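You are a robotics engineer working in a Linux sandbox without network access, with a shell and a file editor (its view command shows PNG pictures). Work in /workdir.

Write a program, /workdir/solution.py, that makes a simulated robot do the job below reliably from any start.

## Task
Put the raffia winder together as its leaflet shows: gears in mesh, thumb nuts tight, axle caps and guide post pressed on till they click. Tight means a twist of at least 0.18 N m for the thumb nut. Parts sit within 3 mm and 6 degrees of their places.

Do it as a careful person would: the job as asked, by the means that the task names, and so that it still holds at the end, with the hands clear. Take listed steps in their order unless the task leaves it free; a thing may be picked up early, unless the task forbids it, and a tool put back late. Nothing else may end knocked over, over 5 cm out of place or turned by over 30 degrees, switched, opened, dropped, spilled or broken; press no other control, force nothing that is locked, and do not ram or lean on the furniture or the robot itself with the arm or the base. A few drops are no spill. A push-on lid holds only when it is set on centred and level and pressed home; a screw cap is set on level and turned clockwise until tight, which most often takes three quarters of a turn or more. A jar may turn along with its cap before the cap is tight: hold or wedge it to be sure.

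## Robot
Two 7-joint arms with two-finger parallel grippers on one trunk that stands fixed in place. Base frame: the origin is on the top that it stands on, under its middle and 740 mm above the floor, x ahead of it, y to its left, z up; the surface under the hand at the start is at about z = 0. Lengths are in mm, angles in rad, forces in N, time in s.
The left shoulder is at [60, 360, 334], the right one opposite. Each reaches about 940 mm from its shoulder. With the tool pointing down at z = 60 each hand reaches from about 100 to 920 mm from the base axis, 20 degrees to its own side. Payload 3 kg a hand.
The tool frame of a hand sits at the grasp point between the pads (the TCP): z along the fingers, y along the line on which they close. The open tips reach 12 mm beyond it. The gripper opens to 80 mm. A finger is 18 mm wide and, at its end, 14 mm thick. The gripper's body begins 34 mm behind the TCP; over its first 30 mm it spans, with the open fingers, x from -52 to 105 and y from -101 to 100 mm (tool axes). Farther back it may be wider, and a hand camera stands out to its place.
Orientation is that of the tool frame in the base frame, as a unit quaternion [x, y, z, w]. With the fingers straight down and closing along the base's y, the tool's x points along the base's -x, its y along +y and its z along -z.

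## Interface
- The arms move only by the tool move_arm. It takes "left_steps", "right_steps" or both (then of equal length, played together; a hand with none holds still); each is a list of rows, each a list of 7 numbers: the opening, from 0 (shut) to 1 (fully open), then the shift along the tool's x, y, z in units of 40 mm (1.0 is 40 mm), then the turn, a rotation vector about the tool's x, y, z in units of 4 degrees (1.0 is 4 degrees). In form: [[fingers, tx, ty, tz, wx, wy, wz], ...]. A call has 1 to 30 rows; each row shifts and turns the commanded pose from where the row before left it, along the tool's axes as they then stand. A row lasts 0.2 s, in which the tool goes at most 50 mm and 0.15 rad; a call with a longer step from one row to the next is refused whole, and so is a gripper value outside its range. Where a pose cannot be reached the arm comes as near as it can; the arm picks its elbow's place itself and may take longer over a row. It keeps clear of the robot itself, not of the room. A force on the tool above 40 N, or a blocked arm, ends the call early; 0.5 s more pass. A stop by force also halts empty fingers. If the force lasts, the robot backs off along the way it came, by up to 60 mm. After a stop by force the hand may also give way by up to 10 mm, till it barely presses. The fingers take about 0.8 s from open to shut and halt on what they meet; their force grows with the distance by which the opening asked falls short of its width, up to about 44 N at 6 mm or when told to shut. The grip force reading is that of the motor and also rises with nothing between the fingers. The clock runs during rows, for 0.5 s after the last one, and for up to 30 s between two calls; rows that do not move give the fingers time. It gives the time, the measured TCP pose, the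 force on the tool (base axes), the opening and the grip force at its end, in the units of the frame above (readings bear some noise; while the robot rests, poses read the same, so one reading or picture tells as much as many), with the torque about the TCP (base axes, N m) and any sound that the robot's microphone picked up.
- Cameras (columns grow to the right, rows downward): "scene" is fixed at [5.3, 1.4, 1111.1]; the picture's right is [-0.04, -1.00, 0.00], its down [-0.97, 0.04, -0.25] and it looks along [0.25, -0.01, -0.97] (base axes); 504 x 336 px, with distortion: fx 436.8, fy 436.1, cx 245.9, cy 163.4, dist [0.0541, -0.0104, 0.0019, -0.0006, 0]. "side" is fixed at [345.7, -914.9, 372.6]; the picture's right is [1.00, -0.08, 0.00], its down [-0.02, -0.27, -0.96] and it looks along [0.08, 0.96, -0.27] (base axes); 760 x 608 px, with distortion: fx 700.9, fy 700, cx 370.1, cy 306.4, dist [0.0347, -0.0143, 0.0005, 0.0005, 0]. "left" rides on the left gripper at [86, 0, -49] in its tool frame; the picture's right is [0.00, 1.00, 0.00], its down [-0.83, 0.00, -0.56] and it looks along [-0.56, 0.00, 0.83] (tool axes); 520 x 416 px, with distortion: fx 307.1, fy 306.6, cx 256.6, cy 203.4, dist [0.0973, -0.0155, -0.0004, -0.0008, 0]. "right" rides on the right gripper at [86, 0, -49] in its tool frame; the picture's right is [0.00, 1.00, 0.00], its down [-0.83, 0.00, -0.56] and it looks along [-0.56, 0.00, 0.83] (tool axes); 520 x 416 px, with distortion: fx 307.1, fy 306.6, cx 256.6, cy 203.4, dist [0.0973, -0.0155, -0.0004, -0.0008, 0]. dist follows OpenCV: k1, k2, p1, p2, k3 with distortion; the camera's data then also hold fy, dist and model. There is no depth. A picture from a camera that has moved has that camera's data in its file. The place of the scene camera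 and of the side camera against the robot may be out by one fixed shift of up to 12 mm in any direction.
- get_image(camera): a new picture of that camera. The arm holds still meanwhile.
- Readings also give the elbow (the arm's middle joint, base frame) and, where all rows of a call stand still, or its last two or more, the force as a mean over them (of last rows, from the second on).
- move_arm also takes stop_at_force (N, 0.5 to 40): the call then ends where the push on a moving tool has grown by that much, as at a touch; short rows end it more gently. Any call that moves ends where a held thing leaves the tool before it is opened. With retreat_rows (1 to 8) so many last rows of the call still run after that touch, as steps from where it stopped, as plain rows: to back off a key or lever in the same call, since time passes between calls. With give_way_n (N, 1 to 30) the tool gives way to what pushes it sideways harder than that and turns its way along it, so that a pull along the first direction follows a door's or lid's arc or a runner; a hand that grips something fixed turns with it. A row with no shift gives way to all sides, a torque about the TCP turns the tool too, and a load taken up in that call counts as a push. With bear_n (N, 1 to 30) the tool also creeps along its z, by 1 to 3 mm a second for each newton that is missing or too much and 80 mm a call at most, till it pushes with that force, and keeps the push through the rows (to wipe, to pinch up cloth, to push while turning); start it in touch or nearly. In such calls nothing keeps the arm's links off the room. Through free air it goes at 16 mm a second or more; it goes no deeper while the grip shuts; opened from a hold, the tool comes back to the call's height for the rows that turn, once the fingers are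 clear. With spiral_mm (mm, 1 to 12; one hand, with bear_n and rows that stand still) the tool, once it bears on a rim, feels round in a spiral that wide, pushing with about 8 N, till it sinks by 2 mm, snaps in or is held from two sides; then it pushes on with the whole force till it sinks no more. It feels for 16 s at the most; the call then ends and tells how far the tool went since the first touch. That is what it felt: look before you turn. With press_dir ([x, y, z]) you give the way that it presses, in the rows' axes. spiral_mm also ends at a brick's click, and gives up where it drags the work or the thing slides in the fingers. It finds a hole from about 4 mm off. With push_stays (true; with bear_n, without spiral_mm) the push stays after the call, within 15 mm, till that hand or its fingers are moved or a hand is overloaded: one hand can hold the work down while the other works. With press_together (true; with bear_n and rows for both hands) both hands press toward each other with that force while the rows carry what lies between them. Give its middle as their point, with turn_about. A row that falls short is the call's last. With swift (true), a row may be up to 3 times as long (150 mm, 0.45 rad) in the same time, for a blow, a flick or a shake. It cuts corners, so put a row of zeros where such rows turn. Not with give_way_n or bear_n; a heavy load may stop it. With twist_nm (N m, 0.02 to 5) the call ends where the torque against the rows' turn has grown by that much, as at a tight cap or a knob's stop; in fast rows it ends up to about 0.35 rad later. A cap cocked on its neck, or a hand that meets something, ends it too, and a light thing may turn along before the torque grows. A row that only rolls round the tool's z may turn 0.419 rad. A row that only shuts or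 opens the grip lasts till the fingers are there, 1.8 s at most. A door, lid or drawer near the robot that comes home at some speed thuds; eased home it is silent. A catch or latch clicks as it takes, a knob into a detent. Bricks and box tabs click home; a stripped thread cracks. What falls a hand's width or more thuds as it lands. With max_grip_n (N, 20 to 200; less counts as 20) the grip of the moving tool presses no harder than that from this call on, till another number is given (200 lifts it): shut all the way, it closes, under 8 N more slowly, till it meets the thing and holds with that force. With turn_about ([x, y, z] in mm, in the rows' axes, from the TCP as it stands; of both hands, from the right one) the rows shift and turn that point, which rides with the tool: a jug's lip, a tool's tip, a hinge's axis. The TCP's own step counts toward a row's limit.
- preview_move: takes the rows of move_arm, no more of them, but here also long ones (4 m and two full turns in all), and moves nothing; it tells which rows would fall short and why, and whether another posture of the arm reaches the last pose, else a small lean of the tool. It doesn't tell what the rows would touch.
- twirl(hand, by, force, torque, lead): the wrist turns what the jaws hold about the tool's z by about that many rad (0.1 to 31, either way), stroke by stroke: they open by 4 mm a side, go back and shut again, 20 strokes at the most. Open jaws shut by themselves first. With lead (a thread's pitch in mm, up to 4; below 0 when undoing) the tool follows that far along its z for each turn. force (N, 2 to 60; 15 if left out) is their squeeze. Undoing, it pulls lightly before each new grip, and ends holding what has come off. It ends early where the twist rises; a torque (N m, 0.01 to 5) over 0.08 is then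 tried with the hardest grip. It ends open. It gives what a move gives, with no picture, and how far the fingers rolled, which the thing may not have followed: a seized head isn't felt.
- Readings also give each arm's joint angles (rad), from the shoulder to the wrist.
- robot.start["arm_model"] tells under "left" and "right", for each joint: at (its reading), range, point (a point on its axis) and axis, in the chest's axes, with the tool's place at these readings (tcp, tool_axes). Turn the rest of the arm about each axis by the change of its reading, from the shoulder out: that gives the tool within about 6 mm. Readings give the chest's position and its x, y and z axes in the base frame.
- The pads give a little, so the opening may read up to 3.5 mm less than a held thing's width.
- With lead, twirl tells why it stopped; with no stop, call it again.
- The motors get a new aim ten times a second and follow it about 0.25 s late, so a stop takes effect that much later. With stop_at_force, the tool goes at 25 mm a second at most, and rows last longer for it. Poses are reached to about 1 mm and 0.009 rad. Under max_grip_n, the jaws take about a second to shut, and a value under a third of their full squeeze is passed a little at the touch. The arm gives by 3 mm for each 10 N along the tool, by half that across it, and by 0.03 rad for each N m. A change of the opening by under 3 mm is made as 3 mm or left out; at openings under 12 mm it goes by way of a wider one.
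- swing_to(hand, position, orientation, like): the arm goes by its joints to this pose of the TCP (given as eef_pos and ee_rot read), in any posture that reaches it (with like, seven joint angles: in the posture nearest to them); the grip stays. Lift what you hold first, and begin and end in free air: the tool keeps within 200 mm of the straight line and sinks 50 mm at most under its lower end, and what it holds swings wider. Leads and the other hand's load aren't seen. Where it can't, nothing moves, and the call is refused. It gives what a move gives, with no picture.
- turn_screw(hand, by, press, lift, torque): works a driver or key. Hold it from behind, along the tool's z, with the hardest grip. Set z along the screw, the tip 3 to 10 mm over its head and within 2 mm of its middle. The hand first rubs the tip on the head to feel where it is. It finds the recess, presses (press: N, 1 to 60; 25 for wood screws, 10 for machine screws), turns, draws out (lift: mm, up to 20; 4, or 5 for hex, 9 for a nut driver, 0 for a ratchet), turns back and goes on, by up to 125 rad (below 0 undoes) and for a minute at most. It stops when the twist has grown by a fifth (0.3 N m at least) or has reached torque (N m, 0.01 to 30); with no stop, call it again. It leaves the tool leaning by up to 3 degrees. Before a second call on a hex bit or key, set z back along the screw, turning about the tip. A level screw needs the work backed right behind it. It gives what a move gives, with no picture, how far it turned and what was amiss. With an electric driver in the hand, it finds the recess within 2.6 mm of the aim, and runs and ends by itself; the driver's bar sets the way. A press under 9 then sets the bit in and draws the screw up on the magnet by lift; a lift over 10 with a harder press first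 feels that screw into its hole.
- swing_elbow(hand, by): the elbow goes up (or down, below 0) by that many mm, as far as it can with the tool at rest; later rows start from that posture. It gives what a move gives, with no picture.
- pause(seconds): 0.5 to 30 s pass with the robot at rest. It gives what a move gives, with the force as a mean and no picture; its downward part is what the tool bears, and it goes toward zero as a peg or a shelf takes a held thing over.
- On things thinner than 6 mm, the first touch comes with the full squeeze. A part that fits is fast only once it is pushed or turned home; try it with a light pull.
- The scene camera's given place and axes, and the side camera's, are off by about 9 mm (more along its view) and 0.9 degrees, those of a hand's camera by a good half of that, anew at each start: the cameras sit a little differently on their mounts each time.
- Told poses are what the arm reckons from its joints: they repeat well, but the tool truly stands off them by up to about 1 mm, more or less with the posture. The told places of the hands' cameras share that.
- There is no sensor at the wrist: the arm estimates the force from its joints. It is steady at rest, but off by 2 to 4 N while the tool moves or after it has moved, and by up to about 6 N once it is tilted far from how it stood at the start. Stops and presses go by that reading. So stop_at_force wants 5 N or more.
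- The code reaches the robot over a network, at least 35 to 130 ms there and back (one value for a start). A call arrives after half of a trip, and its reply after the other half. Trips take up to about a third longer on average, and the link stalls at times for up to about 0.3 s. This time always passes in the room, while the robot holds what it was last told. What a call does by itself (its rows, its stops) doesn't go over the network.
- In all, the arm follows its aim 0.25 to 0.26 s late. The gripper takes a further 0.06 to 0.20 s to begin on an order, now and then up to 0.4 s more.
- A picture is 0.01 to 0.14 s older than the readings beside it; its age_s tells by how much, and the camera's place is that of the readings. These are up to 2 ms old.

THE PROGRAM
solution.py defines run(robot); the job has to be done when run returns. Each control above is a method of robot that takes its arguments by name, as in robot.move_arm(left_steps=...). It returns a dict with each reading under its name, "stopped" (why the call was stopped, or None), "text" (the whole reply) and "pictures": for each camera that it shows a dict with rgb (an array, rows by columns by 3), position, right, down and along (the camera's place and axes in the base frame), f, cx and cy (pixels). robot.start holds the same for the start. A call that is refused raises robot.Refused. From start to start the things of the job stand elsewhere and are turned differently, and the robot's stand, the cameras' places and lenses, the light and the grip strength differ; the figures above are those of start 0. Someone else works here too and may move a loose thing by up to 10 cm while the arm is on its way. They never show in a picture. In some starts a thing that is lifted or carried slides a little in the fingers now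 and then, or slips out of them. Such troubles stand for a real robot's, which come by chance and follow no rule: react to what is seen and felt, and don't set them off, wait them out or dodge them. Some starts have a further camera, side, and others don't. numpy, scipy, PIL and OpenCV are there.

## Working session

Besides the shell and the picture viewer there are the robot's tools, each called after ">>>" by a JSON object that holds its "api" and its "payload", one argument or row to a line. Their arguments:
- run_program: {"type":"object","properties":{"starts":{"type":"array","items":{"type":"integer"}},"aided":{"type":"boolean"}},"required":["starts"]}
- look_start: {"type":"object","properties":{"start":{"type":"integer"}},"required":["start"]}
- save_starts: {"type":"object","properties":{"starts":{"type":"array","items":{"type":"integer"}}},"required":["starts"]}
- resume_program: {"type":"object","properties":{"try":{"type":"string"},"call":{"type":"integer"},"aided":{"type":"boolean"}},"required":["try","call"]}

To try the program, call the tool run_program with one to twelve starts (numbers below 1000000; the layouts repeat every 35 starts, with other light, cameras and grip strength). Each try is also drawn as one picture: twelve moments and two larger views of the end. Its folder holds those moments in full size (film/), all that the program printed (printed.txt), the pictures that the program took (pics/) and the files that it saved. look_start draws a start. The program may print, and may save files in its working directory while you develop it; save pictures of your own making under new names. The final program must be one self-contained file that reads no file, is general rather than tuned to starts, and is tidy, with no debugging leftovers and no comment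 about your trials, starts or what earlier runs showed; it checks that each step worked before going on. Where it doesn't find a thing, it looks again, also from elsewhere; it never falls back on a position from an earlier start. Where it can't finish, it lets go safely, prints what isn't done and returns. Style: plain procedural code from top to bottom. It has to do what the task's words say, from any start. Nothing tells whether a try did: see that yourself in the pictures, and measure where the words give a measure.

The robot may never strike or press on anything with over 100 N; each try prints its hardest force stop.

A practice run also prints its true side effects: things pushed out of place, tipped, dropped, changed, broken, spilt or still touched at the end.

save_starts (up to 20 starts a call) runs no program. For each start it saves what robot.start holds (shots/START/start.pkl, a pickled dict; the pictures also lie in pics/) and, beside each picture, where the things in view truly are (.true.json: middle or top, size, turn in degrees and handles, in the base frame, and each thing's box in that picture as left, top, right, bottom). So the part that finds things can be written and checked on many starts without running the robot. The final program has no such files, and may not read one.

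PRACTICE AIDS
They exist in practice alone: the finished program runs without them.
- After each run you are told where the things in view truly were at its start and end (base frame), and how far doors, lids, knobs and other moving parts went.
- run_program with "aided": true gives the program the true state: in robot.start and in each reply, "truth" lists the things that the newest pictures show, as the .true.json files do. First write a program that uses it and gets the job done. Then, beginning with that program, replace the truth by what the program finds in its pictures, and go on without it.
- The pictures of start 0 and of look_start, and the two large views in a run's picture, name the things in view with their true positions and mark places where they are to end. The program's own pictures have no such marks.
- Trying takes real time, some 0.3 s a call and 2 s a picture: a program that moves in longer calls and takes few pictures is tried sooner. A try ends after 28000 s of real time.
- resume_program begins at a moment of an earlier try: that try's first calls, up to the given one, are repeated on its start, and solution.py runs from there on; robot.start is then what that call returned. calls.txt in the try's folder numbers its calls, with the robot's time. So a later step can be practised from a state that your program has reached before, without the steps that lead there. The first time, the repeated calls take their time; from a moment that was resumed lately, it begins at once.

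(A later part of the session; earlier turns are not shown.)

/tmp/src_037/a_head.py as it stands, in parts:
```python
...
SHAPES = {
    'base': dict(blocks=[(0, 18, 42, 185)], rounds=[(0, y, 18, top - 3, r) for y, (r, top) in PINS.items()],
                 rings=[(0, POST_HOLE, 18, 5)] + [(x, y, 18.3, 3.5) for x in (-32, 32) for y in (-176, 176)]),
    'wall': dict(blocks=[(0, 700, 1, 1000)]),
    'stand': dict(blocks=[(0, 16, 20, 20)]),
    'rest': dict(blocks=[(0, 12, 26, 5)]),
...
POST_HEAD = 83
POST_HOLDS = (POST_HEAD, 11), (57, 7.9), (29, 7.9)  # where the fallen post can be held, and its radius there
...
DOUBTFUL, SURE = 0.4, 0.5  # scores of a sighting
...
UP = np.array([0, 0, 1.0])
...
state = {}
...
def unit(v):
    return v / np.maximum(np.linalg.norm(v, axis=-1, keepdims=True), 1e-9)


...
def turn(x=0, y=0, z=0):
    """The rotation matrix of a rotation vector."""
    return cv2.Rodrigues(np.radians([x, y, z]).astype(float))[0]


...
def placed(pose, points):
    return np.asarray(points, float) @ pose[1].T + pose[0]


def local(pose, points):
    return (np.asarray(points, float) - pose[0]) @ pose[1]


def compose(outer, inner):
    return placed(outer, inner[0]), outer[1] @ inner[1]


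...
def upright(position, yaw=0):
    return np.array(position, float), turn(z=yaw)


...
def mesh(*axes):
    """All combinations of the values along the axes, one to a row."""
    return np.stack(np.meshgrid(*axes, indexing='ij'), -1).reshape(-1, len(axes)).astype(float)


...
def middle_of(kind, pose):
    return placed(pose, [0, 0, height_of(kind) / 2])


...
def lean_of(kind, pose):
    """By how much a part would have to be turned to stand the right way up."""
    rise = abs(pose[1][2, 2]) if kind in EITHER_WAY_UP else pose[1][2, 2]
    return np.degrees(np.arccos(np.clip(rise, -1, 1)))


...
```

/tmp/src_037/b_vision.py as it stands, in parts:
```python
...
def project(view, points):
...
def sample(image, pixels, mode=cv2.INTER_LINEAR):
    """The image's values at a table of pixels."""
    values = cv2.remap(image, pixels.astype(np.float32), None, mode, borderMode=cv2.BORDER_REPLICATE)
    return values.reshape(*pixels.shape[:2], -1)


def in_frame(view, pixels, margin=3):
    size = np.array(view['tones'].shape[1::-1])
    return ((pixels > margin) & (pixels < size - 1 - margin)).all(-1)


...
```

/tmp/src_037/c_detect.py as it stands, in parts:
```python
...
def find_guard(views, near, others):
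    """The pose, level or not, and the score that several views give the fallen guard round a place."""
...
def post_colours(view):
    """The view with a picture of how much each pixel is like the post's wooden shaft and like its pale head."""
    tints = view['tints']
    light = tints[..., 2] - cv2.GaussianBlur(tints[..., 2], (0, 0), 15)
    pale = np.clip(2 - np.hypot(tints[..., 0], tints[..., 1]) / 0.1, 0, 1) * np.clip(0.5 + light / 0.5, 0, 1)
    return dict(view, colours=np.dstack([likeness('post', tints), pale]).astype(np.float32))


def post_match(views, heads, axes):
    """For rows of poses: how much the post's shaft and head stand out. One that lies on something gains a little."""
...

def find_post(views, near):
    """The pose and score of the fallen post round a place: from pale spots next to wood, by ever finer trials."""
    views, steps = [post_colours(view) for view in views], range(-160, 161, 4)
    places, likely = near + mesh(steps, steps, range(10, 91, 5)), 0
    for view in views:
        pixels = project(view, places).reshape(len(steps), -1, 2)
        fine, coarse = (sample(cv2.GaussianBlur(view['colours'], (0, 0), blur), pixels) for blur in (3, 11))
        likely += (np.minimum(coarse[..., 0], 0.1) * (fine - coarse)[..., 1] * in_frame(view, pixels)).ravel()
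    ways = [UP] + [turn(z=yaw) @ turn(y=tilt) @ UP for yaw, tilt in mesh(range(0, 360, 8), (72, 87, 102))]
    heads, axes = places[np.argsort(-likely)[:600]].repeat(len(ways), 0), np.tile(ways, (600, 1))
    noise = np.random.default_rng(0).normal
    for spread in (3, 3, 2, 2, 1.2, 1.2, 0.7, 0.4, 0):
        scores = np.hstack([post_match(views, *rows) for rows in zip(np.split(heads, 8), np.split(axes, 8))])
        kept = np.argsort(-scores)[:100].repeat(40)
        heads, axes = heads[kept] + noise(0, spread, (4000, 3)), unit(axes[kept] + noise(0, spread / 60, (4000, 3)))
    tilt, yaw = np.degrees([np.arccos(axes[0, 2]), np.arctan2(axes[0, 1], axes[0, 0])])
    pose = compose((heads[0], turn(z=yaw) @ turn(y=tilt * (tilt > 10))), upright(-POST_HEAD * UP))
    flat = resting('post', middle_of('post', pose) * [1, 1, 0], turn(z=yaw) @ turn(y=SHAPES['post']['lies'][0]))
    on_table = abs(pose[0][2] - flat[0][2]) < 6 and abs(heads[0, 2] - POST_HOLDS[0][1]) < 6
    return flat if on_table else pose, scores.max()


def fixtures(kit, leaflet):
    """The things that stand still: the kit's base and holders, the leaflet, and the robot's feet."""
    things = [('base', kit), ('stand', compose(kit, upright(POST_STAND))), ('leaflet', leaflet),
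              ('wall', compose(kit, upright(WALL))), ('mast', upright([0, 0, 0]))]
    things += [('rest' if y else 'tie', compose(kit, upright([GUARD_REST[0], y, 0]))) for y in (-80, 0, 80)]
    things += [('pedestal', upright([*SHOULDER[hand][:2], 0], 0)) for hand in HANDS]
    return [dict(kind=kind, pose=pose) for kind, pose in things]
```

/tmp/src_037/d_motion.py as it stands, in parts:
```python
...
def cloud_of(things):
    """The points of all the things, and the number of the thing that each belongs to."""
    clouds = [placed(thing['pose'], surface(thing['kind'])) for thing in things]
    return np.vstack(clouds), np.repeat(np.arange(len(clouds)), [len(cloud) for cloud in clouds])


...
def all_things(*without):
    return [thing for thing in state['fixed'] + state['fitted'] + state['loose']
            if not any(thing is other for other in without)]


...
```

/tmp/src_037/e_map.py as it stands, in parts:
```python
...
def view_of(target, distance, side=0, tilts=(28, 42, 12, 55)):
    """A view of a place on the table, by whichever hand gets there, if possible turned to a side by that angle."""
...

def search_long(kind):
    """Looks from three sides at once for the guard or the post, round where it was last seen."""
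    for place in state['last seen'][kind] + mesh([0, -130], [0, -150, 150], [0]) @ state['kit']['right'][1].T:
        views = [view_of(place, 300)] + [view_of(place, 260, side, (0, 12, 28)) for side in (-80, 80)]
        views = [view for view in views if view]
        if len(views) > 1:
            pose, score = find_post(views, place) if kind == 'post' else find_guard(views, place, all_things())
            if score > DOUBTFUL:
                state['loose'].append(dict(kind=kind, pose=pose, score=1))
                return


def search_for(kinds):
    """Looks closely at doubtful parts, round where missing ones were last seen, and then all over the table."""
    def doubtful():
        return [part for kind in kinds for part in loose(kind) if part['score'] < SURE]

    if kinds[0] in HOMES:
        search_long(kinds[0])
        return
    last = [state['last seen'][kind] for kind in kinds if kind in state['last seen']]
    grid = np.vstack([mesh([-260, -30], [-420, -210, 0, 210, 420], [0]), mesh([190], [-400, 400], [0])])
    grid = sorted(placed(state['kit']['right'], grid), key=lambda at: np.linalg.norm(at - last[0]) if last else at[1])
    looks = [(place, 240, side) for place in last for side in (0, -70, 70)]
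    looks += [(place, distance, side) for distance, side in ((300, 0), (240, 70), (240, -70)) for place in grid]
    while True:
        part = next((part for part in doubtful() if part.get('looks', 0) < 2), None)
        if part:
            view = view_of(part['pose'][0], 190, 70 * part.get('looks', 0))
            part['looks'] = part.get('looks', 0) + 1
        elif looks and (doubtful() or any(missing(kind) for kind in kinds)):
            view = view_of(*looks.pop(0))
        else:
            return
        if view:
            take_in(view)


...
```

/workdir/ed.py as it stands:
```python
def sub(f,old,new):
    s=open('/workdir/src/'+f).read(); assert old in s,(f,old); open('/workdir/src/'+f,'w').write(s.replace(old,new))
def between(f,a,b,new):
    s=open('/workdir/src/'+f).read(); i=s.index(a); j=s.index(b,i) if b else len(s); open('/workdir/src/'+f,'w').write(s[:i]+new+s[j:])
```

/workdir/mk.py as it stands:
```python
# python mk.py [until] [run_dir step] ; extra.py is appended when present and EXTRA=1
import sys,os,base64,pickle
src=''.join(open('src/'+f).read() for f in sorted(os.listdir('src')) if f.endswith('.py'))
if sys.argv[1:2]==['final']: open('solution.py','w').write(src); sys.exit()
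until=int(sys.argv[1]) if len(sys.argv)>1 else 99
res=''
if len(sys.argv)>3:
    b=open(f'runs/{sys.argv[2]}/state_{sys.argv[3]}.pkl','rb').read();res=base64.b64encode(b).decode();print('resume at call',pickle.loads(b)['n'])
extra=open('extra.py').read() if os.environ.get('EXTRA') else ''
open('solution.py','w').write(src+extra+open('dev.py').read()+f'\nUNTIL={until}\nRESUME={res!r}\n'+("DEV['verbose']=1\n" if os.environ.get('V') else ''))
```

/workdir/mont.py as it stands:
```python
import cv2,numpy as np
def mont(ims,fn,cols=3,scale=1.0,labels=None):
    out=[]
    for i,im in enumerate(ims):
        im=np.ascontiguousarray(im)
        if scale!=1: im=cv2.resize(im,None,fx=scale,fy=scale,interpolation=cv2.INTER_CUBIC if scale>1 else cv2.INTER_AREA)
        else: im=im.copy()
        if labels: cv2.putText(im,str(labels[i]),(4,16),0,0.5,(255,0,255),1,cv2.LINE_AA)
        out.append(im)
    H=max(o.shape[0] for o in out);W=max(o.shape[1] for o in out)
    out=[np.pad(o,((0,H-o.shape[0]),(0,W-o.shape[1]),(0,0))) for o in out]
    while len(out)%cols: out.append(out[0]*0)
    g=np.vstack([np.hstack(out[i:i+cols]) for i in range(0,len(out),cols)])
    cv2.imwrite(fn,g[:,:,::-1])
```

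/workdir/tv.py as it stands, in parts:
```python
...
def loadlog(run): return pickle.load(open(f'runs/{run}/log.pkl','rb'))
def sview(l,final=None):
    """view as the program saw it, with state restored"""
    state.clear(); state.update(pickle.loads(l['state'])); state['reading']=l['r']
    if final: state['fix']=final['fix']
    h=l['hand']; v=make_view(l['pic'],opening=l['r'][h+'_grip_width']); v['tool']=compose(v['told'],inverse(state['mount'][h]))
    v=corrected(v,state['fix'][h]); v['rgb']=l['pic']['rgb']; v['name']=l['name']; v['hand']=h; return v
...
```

```bash
cd /workdir; cp -r src /tmp/src_038; cat > /tmp/e1.py <<'EOF'
from ed import *
between('c_detect.py', 'def find_post(views, near):', 'def fixtures(', '''def refine_post(views, heads, axes, flat):
    """The post's best pose and its score, by ever finer trials round rows of poses. If flat, it lies on the table."""
    noise = np.random.default_rng(0).normal
    for spread in (3, 3, 2, 2, 1.2, 1.2, 0.7, 0.4, 0):
        if flat:
            heads[:, 2] = POST_HOLDS[0][1]
            axes = unit(unit(axes * [1, 1, 0]) + UP * np.cos(np.radians(SHAPES['post']['lies'][0])))
        scores = np.hstack([post_match(views, *rows) for rows in zip(np.split(heads, 8), np.split(axes, 8))])
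        kept = np.argsort(-scores)[:100].repeat(40)
        heads, axes = heads[kept] + noise(0, spread, (4000, 3)), unit(axes[kept] + noise(0, spread / 60, (4000, 3)))
    tilt, yaw = np.degrees([np.arccos(axes[0, 2]), np.arctan2(axes[0, 1], axes[0, 0])])
    return compose((heads[0], turn(z=yaw) @ turn(y=tilt * (tilt > 10))), upright(-POST_HEAD * UP)), scores.max()


def find_post(views, near, others):
    """The pose and score of the fallen post round a place, starting from pale spots next to wood.

    It lies flat on the table, unless another pose fits clearly better and something is there to prop it up.
    """
    views, steps = [post_colours(view) for view in views], range(-160, 161, 4)
    places, likely, found = near + mesh(steps, steps, range(10, 91, 5)), 0, []
    for view in views:
        pixels = project(view, places).reshape(len(steps), -1, 2)
        fine, coarse = (sample(cv2.GaussianBlur(view['colours'], (0, 0), blur), pixels) for blur in (3, 11))
        likely += (np.minimum(coarse[..., 0], 0.1) * (fine - coarse)[..., 1] * in_frame(view, pixels)).ravel()
    ways = [UP] + [turn(z=yaw) @ turn(y=tilt) @ UP for yaw, tilt in mesh(range(0, 360, 8), (72, 87, 102))]
    for flat in (True, False):
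        heads = places[np.argsort(-likely * (places[:, 2] < (15 if flat else 99)))[:200 if flat else 600]]
        found.append(refine_post(views, heads.repeat(len(ways), 0), np.tile(ways, (len(heads), 1)), flat))
    propped = cdist(placed(found[1][0], mesh([0], [0], range(0, 95, 5))), cloud_of(others)[0]).min() < 15
    DBG.append((found, propped))
    return found[bool(propped and found[1][1] > 1.1 * found[0][1])]


''')
sub('e_map.py', "pose, score = find_post(views, place) if kind == 'post' else find_guard(views, place, all_things())", "pose, score = (find_post if kind == 'post' else find_guard)(views, place, all_things())")
EOF
export OMP_NUM_THREADS=1 OPENBLAS_NUM_THREADS=1 PYTHONPATH=.:$PYTHONPATH; python /tmp/e1.py; grep -c "find post" runs/*/dev.txt | grep -v ":0"
```

```text
runs/035_start0/dev.txt:10
runs/035_start1/dev.txt:9
runs/035_start2/dev.txt:1
runs/035_start4/dev.txt:3
runs/035_start5/dev.txt:19
runs/035_start6/dev.txt:4
runs/035_start7/dev.txt:4
runs/035_start8/dev.txt:6
runs/035_start9/dev.txt:4
runs/038_start0/dev.txt:2
runs/038_start11/dev.txt:2
runs/038_start14/dev.txt:9
runs/038_start17/dev.txt:2
runs/038_start2/dev.txt:1
runs/038_start21/dev.txt:6
runs/038_start4/dev.txt:3
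runs/038_start5/dev.txt:2
runs/038_start8/dev.txt:11
runs/038_start9/dev.txt:2
```

```bash
cd /workdir; cat > /tmp/pv2.py <<'EOF'
import sys,re,glob
from tv import *
import tv
tv.DBG=[]
out=[]
for run in sys.argv[2:]:
    LOG=loadlog(run)
    for line in open(f'runs/{run}/dev.txt'):
        m=re.match(r'\[(\d+)\] find post (\d) \[([^\]]*)\] \[[^\]]*\] ([\d.]+) (\d+)',line)
        if not m: continue
        n,k=int(m[1]),int(m[2]);mid=np.array(m[3].split(),float)
        L=[l for l in LOG if int(l['name'].split()[0])<=n][-k:]
        V=[sview(l) for l in L];K=state['kit']['right']
        t=time.time()
        pose,sc=find_post(V,placed(K,[*mid[:2],0]),all_things())
        (a,b),prop=tv.DBG[-1]
        print(run,n,'old',mid,m[4],m[5],'| flat',local(K,middle_of('post',a[0])).round(),round(a[1],2),'| free',local(K,middle_of('post',b[0])).round(),round(b[1],2),round(lean_of('post',b[0])),'prop',prop,'->','FLAT' if pose is a[0] else 'FREE',round(time.time()-t,1),flush=True)
        out.append((run,n,k,a,b,prop))
pickle.dump(out,open(f'/tmp/pv2_{sys.argv[1]}.pkl','wb'))
EOF
export OMP_NUM_THREADS=1 OPENBLAS_NUM_THREADS=1 PYTHONPATH=.:$PYTHONPATH
python /tmp/pv2.py a 038_start0 038_start11 038_start14 038_start17 038_start2 038_start21 038_start4 038_start5 038_start8 038_start9 > /tmp/a.txt 2>&1 &
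python /tmp/pv2.py b 035_start0 035_start1 035_start2 035_start4 035_start6 035_start7 035_start8 035_start9 > /tmp/b.txt 2>&1; wait; cat /tmp/a.txt /tmp/b.txt
```

```text
038_start0 199 old [114.7 232.2   9.4] 0.69 87 | flat [115. 232.   9.] 0.69 | free [115. 233.   9.] 0.69 87 prop False -> FLAT 4.3
038_start0 240 old [-263.8   34.4    9.4] 0.94 87 | flat [-264.   34.    9.] 0.94 | free [-264.   35.    9.] 0.94 88 prop False -> FLAT 4.3
038_start11 150 old [101.5  97.5   9.4] 0.72 87 | flat [104.  97.   9.] 0.65 | free [102.  98.  11.] 0.72 83 prop True -> FREE 4.3
038_start11 177 old [-21.2 467.2   9.4] 1.06 87 | flat [-21. 467.   9.] 1.05 | free [-21. 467.   9.] 1.06 88 prop False -> FLAT 4.2
038_start14 152 old [197.2 151.9  38.4] 0.39 64 | flat [136.  77.   9.] 0.38 | free [136.  77.   9.] 0.38 87 prop True -> FLAT 4.2
038_start14 161 old [177.1  31.5  19.7] 0.31 102 | flat [135.  76.   9.] 0.3 | free [177.  32.  20.] 0.31 103 prop True -> FLAT 4.2
038_start14 170 old [126.3 281.6  12.5] 0.76 81 | flat [127. 280.   9.] 0.66 | free [126. 282.  12.] 0.76 81 prop False -> FLAT 4.2
038_start14 206 old [136.6  77.    5.7] 0.36 82 | flat [136.  76.   9.] 0.34 | free [137.  77.   6.] 0.36 82 prop True -> FLAT 4.4
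038_start14 217 old [-27.   24.7  35.7] 0.26 69 | flat [ 93. 167.   9.] 0.2 | free [-27.  25.  36.] 0.26 70 prop True -> FREE 4.3
038_start14 227 old [ 20.9 117.9  55.2] 0.25 66 | flat [116.  21.   9.] 0.14 | free [ 22. 110.  46.] 0.26 48 prop True -> FREE 4.2
038_start14 236 old [10.1 -1.3 40.4] 0.39 60 | flat [ 32. -15.   9.] 0.29 | free [12. -3. 39.] 0.39 62 prop True -> FREE 4.2
038_start14 245 old [ -44.  -134.9   57.3] 0.29 94 | flat [61. 51.  9.] 0.14 | free [ -44. -135.   58.] 0.29 94 prop True -> FREE 4.2
038_start14 254 old [-26.9 172.4 -14.5] 0.4 15 | flat [ 20. 178.   9.] 0.24 | free [-27. 172. -14.] 0.4 15 prop True -> FREE 4.1
038_start17 159 old [ 89.3 135.1   9.4] 0.82 87 | flat [ 90. 135.   9.] 0.82 | free [ 89. 135.   9.] 0.82 87 prop True -> FLAT 4.0
038_start17 187 old [-222.2   55.6    9.4] 0.85 87 | flat [-221.   54.    9.] 0.81 | free [-222.   56.   11.] 0.85 84 prop False -> FLAT 4.0
038_start2 145 old [137.  173.1  19.4] 0.52 71 | flat [154. 175.   9.] 0.3 | free [137. 173.  19.] 0.52 71 prop True -> FREE 4.0
038_start21 164 old [156.1 181.4  13.2] 0.72 81 | flat [157. 183.   9.] 0.61 | free [156. 181.  13.] 0.72 82 prop False -> FLAT 4.1
038_start21 179 old [165.2 207.7  12.6] 0.87 81 | flat [165. 207.   9.] 0.72 | free [165. 207.  13.] 0.87 80 prop False -> FLAT 3.9
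038_start21 228 old [-5.8 92.6 55.5] 0.26 96 | flat [ 93. 165.   9.] 0.17 | free [-6. 92. 56.] 0.26 97 prop True -> FREE 3.9
038_start21 240 old [19.3 -1.5 34.9] 0.24 70 | flat [ 22. -42.   9.] 0.18 | free [ 27. -67.  40.] 0.25 62 prop True -> FREE 4.0
038_start21 251 old [-26.5 169.2 -19.5] 0.23 14 | flat [96. 86.  9.] 0.18 | free [ 24. 108.  13.] 0.2 78 prop True -> FLAT 3.7
038_start21 260 old [-187.8   78.4    9.4] 0.72 87 | flat [-188.   79.    9.] 0.7 | free [-188.   78.   11.] 0.72 84 prop False -> FLAT 3.6
038_start4 150 old [ 56.7 175.7  12. ] 0.59 81 | flat [ 56. 177.   9.] 0.53 | free [ 56. 176.  12.] 0.59 81 prop True -> FREE 3.7
038_start4 173 old [ 68.6 152.9   9.4] 0.63 87 | flat [ 69. 153.   9.] 0.54 | free [ 69. 153.  12.] 0.63 83 prop False -> FLAT 3.7
038_start4 200 old [-182.6  177.5    9.4] 0.89 87 | flat [-183.  178.    9.] 0.89 | free [-183.  178.    9.] 0.89 88 prop False -> FLAT 3.6
038_start5 141 old [167.2 285.8   9.4] 0.68 87 | flat [168. 286.   9.] 0.67 | free [167. 286.  10.] 0.67 87 prop False -> FLAT 3.7
038_start5 163 old [117.3 376.3   9.4] 0.79 87 | flat [117. 376.   9.] 0.75 | free [117. 376.  11.] 0.79 83 prop False -> FLAT 3.6
038_start8 161 old [ 92.4 128.2   9.4] 0.82 87 | flat [ 93. 128.   9.] 0.75 | free [ 93. 128.  11.] 0.82 83 prop True -> FLAT 3.9
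038_start8 196 old [-245.1  157.3   19.9] 0.89 102 | flat [-246.  156.    9.] 0.88 | free [-245.  158.   20.] 0.89 102 prop False -> FLAT 4.0
038_start8 241 old [-15.2  74.4  30.2] 0.51 83 | flat [117. -12.   9.] 0.21 | free [-15.  74.  30.] 0.51 83 prop True -> FREE 3.8
038_start8 260 old [ 30.  132.3  27.2] 0.45 87 | flat [103.  72.   9.] 0.22 | free [ 30. 133.  27.] 0.46 87 prop True -> FREE 3.8
038_start8 279 old [-12.7  66.4  28. ] 0.42 88 | flat [4. 4. 9.] 0.21 | free [-13.  67.  28.] 0.42 87 prop True -> FREE 3.9
038_start8 320 old [74. 63. 46.] 0.3 105 | flat [103. -78.   9.] 0.19 | free [74. 64. 46.] 0.3 105 prop False -> FLAT 3.9
038_start8 335 old [28.7 23.2 36.2] 0.24 67 | flat [25. 32.  9.] 0.22 | free [29. 23. 36.] 0.24 68 prop True -> FLAT 3.9
038_start8 347 old [ 5.3 68.9 30.4] 0.37 82 | flat [93. 83.  9.] 0.25 | free [ 5. 69. 30.] 0.37 82 prop True -> FREE 4.0
038_start8 356 old [-9.7 20.5 63. ] 0.27 112 | flat [-41. 135.   9.] 0.17 | free [-10.  21.  63.] 0.27 111 prop True -> FREE 3.6
038_start8 371 old [ -34.2 -142.5   43.4] 0.3 84 | flat [ -1. -99.   9.] 0.18 | free [ -33. -142.   36.] 0.3 68 prop True -> FREE 3.8
038_start8 384 old [-26.2 174.  -14.9] 0.39 13 | flat [-65. 216.   9.] 0.22 | free [-26. 174. -15.] 0.39 13 prop True -> FREE 3.9
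038_start9 154 old [ 68.9 214.7  13.7] 0.7 78 | flat [ 70. 217.   9.] 0.52 | free [ 69. 215.  14.] 0.7 79 prop True -> FREE 3.8
038_start9 184 old [ 73.5 223.    9.4] 0.76 87 | flat [ 73. 222.   9.] 0.61 | free [ 73. 223.  12.] 0.76 83 prop True -> FREE 3.8
035_start0 110 old [107.7 142.6   9.5] 0.79 87 | flat [108. 142.   9.] 0.79 | free [108. 143.   9.] 0.79 87 prop False -> FLAT 4.2
035_start0 203 old [110.5 149.9   9.2] 0.81 86 | flat [111. 150.   9.] 0.81 | free [110. 150.   9.] 0.81 87 prop True -> FLAT 4.2
035_start0 237 old [-27.6 433.6   9.2] 0.9 87 | flat [-28. 434.   9.] 0.9 | free [-28. 434.   9.] 0.9 87 prop False -> FLAT 4.3
035_start0 287 old [ 13.1 108.1  28. ] 0.55 86 | flat [194.  34.   9.] 0.29 | free [ 13. 108.  28.] 0.55 86 prop True -> FREE 4.2
035_start0 302 old [ 73.2 122.5  16.4] 0.96 73 | flat [ 79. 126.   9.] 0.37 | free [ 73. 122.  17.] 0.96 73 prop True -> FREE 4.1
035_start0 329 old [ -6.8 431.8  11. ] 0.76 83 | flat [ -7. 431.   9.] 0.74 | free [ -7. 432.  11.] 0.76 83 prop False -> FLAT 4.1
035_start0 389 old [ 35.7 101.9  26.8] 0.68 86 | flat [ 39. 101.   9.] 0.29 | free [ 36. 102.  27.] 0.68 86 prop True -> FREE 4.3
035_start0 414 old [ 156.6 -302.5   11.7] 0.64 82 | flat [ 158. -304.    9.] 0.55 | free [ 157. -303.   12.] 0.64 82 prop False -> FLAT 4.3
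035_start0 445 old [-123.9  159.1    9.4] 0.86 87 | flat [-124.  159.    9.] 0.86 | free [-124.  159.    9.] 0.86 87 prop False -> FLAT 4.4
035_start0 466 old [-144.5  394.2    9.1] 1.0 88 | flat [-144.  394.    9.] 1.0 | free [-144.  394.    9.] 1.0 88 prop False -> FLAT 4.3
035_start1 97 old [60.9 81.6 19.5] 0.78 67 | flat [166.  10.   9.] 0.18 | free [61. 82. 19.] 0.78 67 prop True -> FREE 4.5
035_start1 112 old [60.4 77.8 20.4] 0.72 65 | flat [201. -24.   9.] 0.24 | free [60. 78. 20.] 0.72 65 prop True -> FREE 4.2
035_start1 136 old [ 27.2 477.    9.4] 0.89 87 | flat [ 27. 477.   9.] 0.89 | free [ 27. 477.   9.] 0.89 87 prop False -> FLAT 4.2
035_start1 163 old [ 23.7 496.6  11.9] 0.63 82 | flat [ 25. 498.   9.] 0.55 | free [ 24. 497.  12.] 0.63 83 prop False -> FLAT 4.1
035_start1 218 old [-167.8   15.6    9.8] 0.32 87 | flat [-168.   16.    9.] 0.32 | free [-167.   16.   11.] 0.31 86 prop True -> FLAT 4.0
035_start1 228 old [-167.4   10.8   20. ] 0.35 101 | flat [-168.   14.    9.] 0.31 | free [-168.   11.   20.] 0.35 102 prop True -> FREE 4.0
035_start1 241 old [-26.2 181.9 -21.7] 0.22 11 | flat [ 11. 179.   9.] 0.18 | free [-26. 182. -22.] 0.22 11 prop True -> FREE 4.2
035_start1 253 old [-164.6   15.8   11.6] 0.67 83 | flat [-164.   15.    9.] 0.54 | free [-165.   16.   11.] 0.66 83 prop True -> FREE 3.8
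035_start1 291 old [ 26.5 476.4   9. ] 1.03 88 | flat [ 26. 476.   9.] 1.03 | free [ 26. 476.   9.] 1.03 88 prop False -> FLAT 3.9
035_start2 98 old [58.2 50.5 13.5] 0.49 79 | flat [60. 48.  9.] 0.33 | free [58. 50. 14.] 0.49 79 prop True -> FREE 3.9
035_start4 98 old [191.5  17.3  26.9] 0.37 111 | flat [204.  10.   9.] 0.34 | free [89. 19. 28.] 0.5 77 prop True -> FREE 3.7
035_start4 109 old [89.2 18.1 26.6] 0.61 78 | flat [204. -53.   9.] 0.26 | free [89. 18. 27.] 0.61 79 prop True -> FREE 3.7
035_start4 133 old [175.9 350.6  11.5] 0.79 82 | flat [175. 350.   9.] 0.72 | free [176. 351.  12.] 0.79 82 prop False -> FLAT 3.7
035_start6 93 old [122.  172.   25.7] 0.56 109 | flat [121. 170.   9.] 0.27 | free [122. 172.  26.] 0.56 109 prop True -> FREE 3.6
035_start6 114 old [116.2 411.7   9.6] 0.78 86 | flat [116. 412.   9.] 0.77 | free [116. 412.  10.] 0.78 86 prop False -> FLAT 3.7
035_start6 162 old [-1.6 97.4 38. ] 0.53 93 | flat [-32. 105.   9.] 0.21 | free [-2. 98. 38.] 0.53 93 prop True -> FREE 3.8
035_start6 177 old [10.2 84.9 30.1] 0.42 81 | flat [182. -36.   9.] 0.3 | free [10. 85. 30.] 0.42 81 prop True -> FREE 3.7
035_start7 96 old [ 57.6 115.7  12. ] 0.62 82 | flat [ 59. 117.   9.] 0.49 | free [ 58. 116.  12.] 0.62 82 prop True -> FREE 3.9
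035_start7 111 old [ 53.5 115.2  12.3] 0.49 82 | flat [ 54. 117.   9.] 0.4 | free [ 53. 115.  12.] 0.5 81 prop True -> FREE 3.8
035_start7 130 old [ 55.7 112.2  12.5] 0.55 82 | flat [ 57. 114.   9.] 0.44 | free [ 56. 112.  13.] 0.55 81 prop True -> FREE 3.7
035_start7 145 old [ 53.9 111.1  12.9] 0.49 81 | flat [ 55. 112.   9.] 0.39 | free [ 54. 111.  13.] 0.49 81 prop True -> FREE 3.8
035_start8 90 old [ 71.7 150.9  21.4] 0.59 101 | flat [ 71. 153.   9.] 0.33 | free [ 72. 151.  21.] 0.59 100 prop True -> FREE 3.9
035_start8 111 old [ 97.6 474.8   9.4] 0.88 87 | flat [ 98. 475.   9.] 0.88 | free [ 98. 475.   9.] 0.88 87 prop False -> FLAT 3.6
035_start8 159 old [35.4 95.4 30.3] 0.59 82 | flat [38. 93.  9.] 0.27 | free [35. 95. 30.] 0.59 82 prop True -> FREE 3.9
035_start8 188 old [ 77.2 333.8  12.4] 0.74 81 | flat [ 79. 334.   9.] 0.55 | free [ 77. 334.  12.] 0.74 81 prop False -> FLAT 4.0
035_start8 217 old [-159.4   82.8    9.8] 0.71 87 | flat [-160.   82.    9.] 0.71 | free [-159.   83.   10.] 0.71 87 prop True -> FLAT 3.6
035_start8 239 old [ 77.2 391.6  10.2] 0.82 86 | flat [ 77. 392.   9.] 0.79 | free [ 77. 391.  10.] 0.82 86 prop False -> FLAT 4.0
035_start9 90 old [56.3 81.6 23. ] 0.52 105 | flat [55. 83.  9.] 0.28 | free [56. 82. 23.] 0.52 105 prop True -> FREE 3.6
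035_start9 105 old [61.2 89.8 21.1] 0.66 103 | flat [60. 90.  9.] 0.31 | free [61. 90. 21.] 0.66 103 prop True -> FREE 3.9
035_start9 127 old [66.4 93.6 19. ] 0.67 99 | flat [66. 94.  9.] 0.44 | free [67. 94. 19.] 0.67 100 prop True -> FREE 3.8
035_start9 142 old [66.5 98.5 11.9] 0.74 82 | flat [67. 97.  9.] 0.69 | free [66. 99. 12.] 0.74 82 prop True -> FLAT 4.1
```

```bash
cd /workdir; cat > /tmp/e1.py <<'EOF'
from ed import *
between('c_detect.py', 'def refine_post(views, heads, axes, flat):', 'def fixtures(', '''def refine_post(views, heads, axes, flat=False):
    """The post's best pose and its score, by ever finer trials round rows of poses. If flat, it lies on the table."""
    noise = np.random.default_rng(0).normal
    for spread in (3, 3, 2, 2, 1.2, 1.2, 0.7, 0.4, 0):
        if flat:
            heads[:, 2] = POST_HOLDS[0][1]
            axes = unit(unit(axes * [1, 1, 0]) + UP * np.cos(np.radians(SHAPES['post']['lies'][0])))
        scores = np.hstack([post_match(views, *rows) for rows in zip(np.split(heads, 8), np.split(axes, 8))])
        kept = np.argsort(-scores)[:100].repeat(40)
        heads, axes = heads[kept] + noise(0, spread, (4000, 3)), unit(axes[kept] + noise(0, spread / 60, (4000, 3)))
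    tilt, yaw = np.degrees([np.arccos(axes[0, 2]), np.arctan2(axes[0, 1], axes[0, 0])])
    return compose((heads[0], turn(z=yaw) @ turn(y=tilt * (tilt > 10))), upright(-POST_HEAD * UP)), scores.max()


def find_post(views, near, others):
    """The pose and score of the fallen post round a place, starting from pale spots next to wood.

    It lies flat on the table unless it is clearly higher and something is there to prop it up.
    """
    views, steps = [post_colours(view) for view in views], range(-160, 161, 4)
    places, likely = near + mesh(steps, steps, range(10, 91, 5)), 0
    for view in views:
        pixels = project(view, places).reshape(len(steps), -1, 2)
        fine, coarse = (sample(cv2.GaussianBlur(view['colours'], (0, 0), blur), pixels) for blur in (3, 11))
        likely += (np.minimum(coarse[..., 0], 0.1) * (fine - coarse)[..., 1] * in_frame(view, pixels)).ravel()
    ways = [UP] + [turn(z=yaw) @ turn(y=tilt) @ UP for yaw, tilt in mesh(range(0, 360, 8), (72, 87, 102))]
    pose, score = refine_post(views, places[np.argsort(-likely)[:600]].repeat(len(ways), 0), np.tile(ways, (600, 1)))
    axis = placed(pose, mesh([0], [0], range(0, 95, 5)))
    if axis[:, 2].mean() > 15 and cdist(axis, cloud_of(others)[0]).min() < 15:
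        return pose, score
    head = placed(pose, POST_HEAD * UP)
    pose, flat_score = refine_post(views, np.tile(head, (8, 1)), np.tile(pose[1][:, 2], (8, 1)), flat=True)
    return pose, (score + flat_score) / 2


''')
between('e_map.py', 'def search_long(kind):', 'def search_for(', '''def search_long(kind):
    """Looks from three sides at once for the guard or the post, round where it was last seen."""
    best, find = (None, DOUBTFUL), find_post if kind == 'post' else find_guard
    for place in state['last seen'][kind] + mesh([0, -130], [0, -150, 150], [0]) @ state['kit']['right'][1].T:
        views = [view_of(place, 300)] + [view_of(place, 260, side, (0, 12, 28)) for side in (-80, 80)]
        views = [view for view in views if view]
        if len(views) > 1:
            best = max(best, find(views, place, all_things()), key=lambda found: found[1])
        if best[1] > SURE - 0.05:
            break
    if best[0]:
        state['loose'].append(dict(kind=kind, pose=best[0], score=1))


''')
EOF
export OMP_NUM_THREADS=1 OPENBLAS_NUM_THREADS=1 PYTHONPATH=.:$PYTHONPATH; python /tmp/e1.py
cat > /tmp/pv2.py <<'EOF'
import sys,re,glob
from tv import *
for run in sys.argv[2:]:
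    LOG=loadlog(run)
    for line in open(f'runs/{run}/dev.txt'):
        m=re.match(r'\[(\d+)\] find post (\d) \[([^\]]*)\] \[[^\]]*\] ([\d.]+) (\d+)',line)
        if not m or float(m[4])<0.35: continue
        n,k=int(m[1]),int(m[2]);mid=np.array(m[3].split(),float)
        L=[l for l in LOG if int(l['name'].split()[0])<=n][-k:]
        V=[sview(l) for l in L];K=state['kit']['right']
        pose,sc=find_post(V,placed(K,[*mid[:2],0]),all_things())
        print(run,n,'old',mid,m[4],m[5],'| new',local(K,middle_of('post',pose)).round(),round(sc,2),round(lean_of('post',pose)),flush=True)
EOF
python /tmp/pv2.py a 038_start0 038_start11 038_start14 038_start17 038_start2 038_start21 038_start4 038_start5 038_start8 038_start9 > /tmp/a.txt 2>&1 &
python /tmp/pv2.py b 035_start1 035_start2 035_start4 035_start7 035_start9 > /tmp/b.txt 2>&1; wait; cat /tmp/a.txt /tmp/b.txt; grep -h "find guard" runs/03*/dev.txt | awk '{print $0}' | sed 's/err.*//' | head -50
```

```text
Traceback (most recent call last):
  File "/tmp/pv2.py", line 11, in <module>
    pose,sc=find_post(V,placed(K,[*mid[:2],0]),all_things())
            ~~~~~~~~~^^^^^^^^^^^^^^^^^^^^^^^^^^^^^^^^^^^^^^^
  File "<string>", line 835, in find_post
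  File "<string>", line 813, in refine_post
ValueError: operands could not be broadcast together with shapes (320,3) (4000,3) 
035_start1 97 old [60.9 81.6 19.5] 0.78 67 | new [61. 82. 19.] 0.78 67
035_start1 112 old [60.4 77.8 20.4] 0.72 65 | new [60. 78. 20.] 0.72 65
Traceback (most recent call last):
  File "/tmp/pv2.py", line 11, in <module>
    pose,sc=find_post(V,placed(K,[*mid[:2],0]),all_things())
            ~~~~~~~~~^^^^^^^^^^^^^^^^^^^^^^^^^^^^^^^^^^^^^^^
  File "<string>", line 835, in find_post
  File "<string>", line 813, in refine_post
ValueError: operands could not be broadcast together with shapes (320,3) (4000,3) 
[221] find guard [451.3  15.5   0.6] 0.9 0 
[230] find guard 3 [105.3  -3.1  14.3] [-17.  118.8   0. ] 0.87 1 
```

```bash
cd /workdir; cat > /tmp/e1.py <<'EOF'
from ed import *
sub('c_detect.py', '''    head = placed(pose, POST_HEAD * UP)
    pose, flat_score = refine_post(views, np.tile(head, (8, 1)), np.tile(pose[1][:, 2], (8, 1)), flat=True)
''', '''    heads, axes = np.tile(placed(pose, POST_HEAD * UP), (200, 1)), np.tile(pose[1][:, 2], (200, 1))
    pose, flat_score = refine_post(views, heads, axes, flat=True)
''')
EOF
export OMP_NUM_THREADS=1 OPENBLAS_NUM_THREADS=1 PYTHONPATH=.:$PYTHONPATH; python /tmp/e1.py
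python /tmp/pv2.py a 038_start0 038_start11 038_start14 038_start17 038_start2 038_start21 038_start4 038_start5 038_start8 038_start9 > /tmp/a.txt 2>&1 &
python /tmp/pv2.py b 035_start1 035_start2 035_start4 035_start7 035_start9 > /tmp/b.txt 2>&1; wait; cat /tmp/a.txt /tmp/b.txt; grep -h "find guard" runs/0*/dev.txt | sed 's/err.*//' | head -50
```

```text
038_start0 199 old [114.7 232.2   9.4] 0.69 87 | new [115. 233.   9.] 0.69 87
038_start0 240 old [-263.8   34.4    9.4] 0.94 87 | new [-264.   34.    9.] 0.94 87
038_start11 150 old [101.5  97.5   9.4] 0.72 87 | new [104.  97.   9.] 0.69 87
038_start11 177 old [-21.2 467.2   9.4] 1.06 87 | new [-21. 467.   9.] 1.05 87
038_start14 152 old [197.2 151.9  38.4] 0.39 64 | new [136.  77.   9.] 0.38 87
038_start14 170 old [126.3 281.6  12.5] 0.76 81 | new [127. 280.   9.] 0.71 87
038_start14 206 old [136.6  77.    5.7] 0.36 82 | new [136.  76.   9.] 0.35 87
038_start14 236 old [10.1 -1.3 40.4] 0.39 60 | new [12. -3. 39.] 0.39 62
038_start14 254 old [-26.9 172.4 -14.5] 0.4 15 | new [  7. 155.   9.] 0.27 87
038_start17 159 old [ 89.3 135.1   9.4] 0.82 87 | new [ 90. 135.   9.] 0.82 87
038_start17 187 old [-222.2   55.6    9.4] 0.85 87 | new [-221.   54.    9.] 0.83 87
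038_start2 145 old [137.  173.1  19.4] 0.52 71 | new [137. 173.  19.] 0.52 71
038_start21 164 old [156.1 181.4  13.2] 0.72 81 | new [157. 183.   9.] 0.67 87
038_start21 179 old [165.2 207.7  12.6] 0.87 81 | new [165. 207.   9.] 0.8 87
038_start21 260 old [-187.8   78.4    9.4] 0.72 87 | new [-188.   79.    9.] 0.71 87
038_start4 150 old [ 56.7 175.7  12. ] 0.59 81 | new [ 56. 177.   9.] 0.56 87
038_start4 173 old [ 68.6 152.9   9.4] 0.63 87 | new [ 69. 153.   9.] 0.58 87
038_start4 200 old [-182.6  177.5    9.4] 0.89 87 | new [-183.  178.    9.] 0.89 87
038_start5 141 old [167.2 285.8   9.4] 0.68 87 | new [168. 286.   9.] 0.67 87
038_start5 163 old [117.3 376.3   9.4] 0.79 87 | new [117. 376.   9.] 0.77 87
038_start8 161 old [ 92.4 128.2   9.4] 0.82 87 | new [ 93. 128.   9.] 0.78 87
038_start8 196 old [-245.1  157.3   19.9] 0.89 102 | new [-246.  156.    9.] 0.88 87
038_start8 241 old [-15.2  74.4  30.2] 0.51 83 | new [-15.  74.  30.] 0.51 83
038_start8 260 old [ 30.  132.3  27.2] 0.45 87 | new [ 30. 133.  27.] 0.46 87
038_start8 279 old [-12.7  66.4  28. ] 0.42 88 | new [-13.  67.  28.] 0.42 87
038_start8 347 old [ 5.3 68.9 30.4] 0.37 82 | new [ 5. 69. 30.] 0.37 82
038_start8 384 old [-26.2 174.  -14.9] 0.39 13 | new [ 13. 177.   9.] 0.3 87
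038_start9 154 old [ 68.9 214.7  13.7] 0.7 78 | new [ 70. 217.   9.] 0.61 87
038_start9 184 old [ 73.5 223.    9.4] 0.76 87 | new [ 73. 222.   9.] 0.69 87
035_start1 97 old [60.9 81.6 19.5] 0.78 67 | new [61. 82. 19.] 0.78 67
035_start1 112 old [60.4 77.8 20.4] 0.72 65 | new [60. 78. 20.] 0.72 65
035_start1 136 old [ 27.2 477.    9.4] 0.89 87 | new [ 27. 477.   9.] 0.89 87
035_start1 163 old [ 23.7 496.6  11.9] 0.63 82 | new [ 25. 498.   9.] 0.59 87
035_start1 228 old [-167.4   10.8   20. ] 0.35 101 | new [-168.   11.   20.] 0.35 102
035_start1 253 old [-164.6   15.8   11.6] 0.67 83 | new [-164.   15.    9.] 0.6 87
035_start1 291 old [ 26.5 476.4   9. ] 1.03 88 | new [ 26. 476.   9.] 1.03 87
035_start2 98 old [58.2 50.5 13.5] 0.49 79 | new [60. 48.  9.] 0.41 87
035_start4 98 old [191.5  17.3  26.9] 0.37 111 | new [89. 19. 28.] 0.5 77
035_start4 109 old [89.2 18.1 26.6] 0.61 78 | new [89. 18. 27.] 0.61 79
035_start4 133 old [175.9 350.6  11.5] 0.79 82 | new [175. 350.   9.] 0.76 87
035_start7 96 old [ 57.6 115.7  12. ] 0.62 82 | new [ 59. 117.   9.] 0.56 87
035_start7 111 old [ 53.5 115.2  12.3] 0.49 82 | new [ 54. 117.   9.] 0.45 87
035_start7 130 old [ 55.7 112.2  12.5] 0.55 82 | new [ 56. 113.   9.] 0.49 87
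035_start7 145 old [ 53.9 111.1  12.9] 0.49 81 | new [ 55. 112.   9.] 0.44 87
035_start9 90 old [56.3 81.6 23. ] 0.52 105 | new [56. 82. 23.] 0.52 105
035_start9 105 old [61.2 89.8 21.1] 0.66 103 | new [61. 90. 21.] 0.66 103
035_start9 127 old [66.4 93.6 19. ] 0.67 99 | new [67. 94. 19.] 0.67 100
035_start9 142 old [66.5 98.5 11.9] 0.74 82 | new [67. 97.  9.] 0.72 87
[221] find guard [451.3  15.5   0.6] 0.9 0 
[230] find guard 3 [105.3  -3.1  14.3] [-17.  118.8   0. ] 0.87 1 
```

```bash
cd /workdir; python mk.py final; awk 'length>120' solution.py; python -m pyflakes solution.py 2>&1 | head; python -c "import solution"; wc solution.py; cp solution.py /tmp/solution_v1.py; cp -r src /tmp/src_v1
```

```text
python3.13: No module named pyflakes
  1980  13204 101456 solution.py
```

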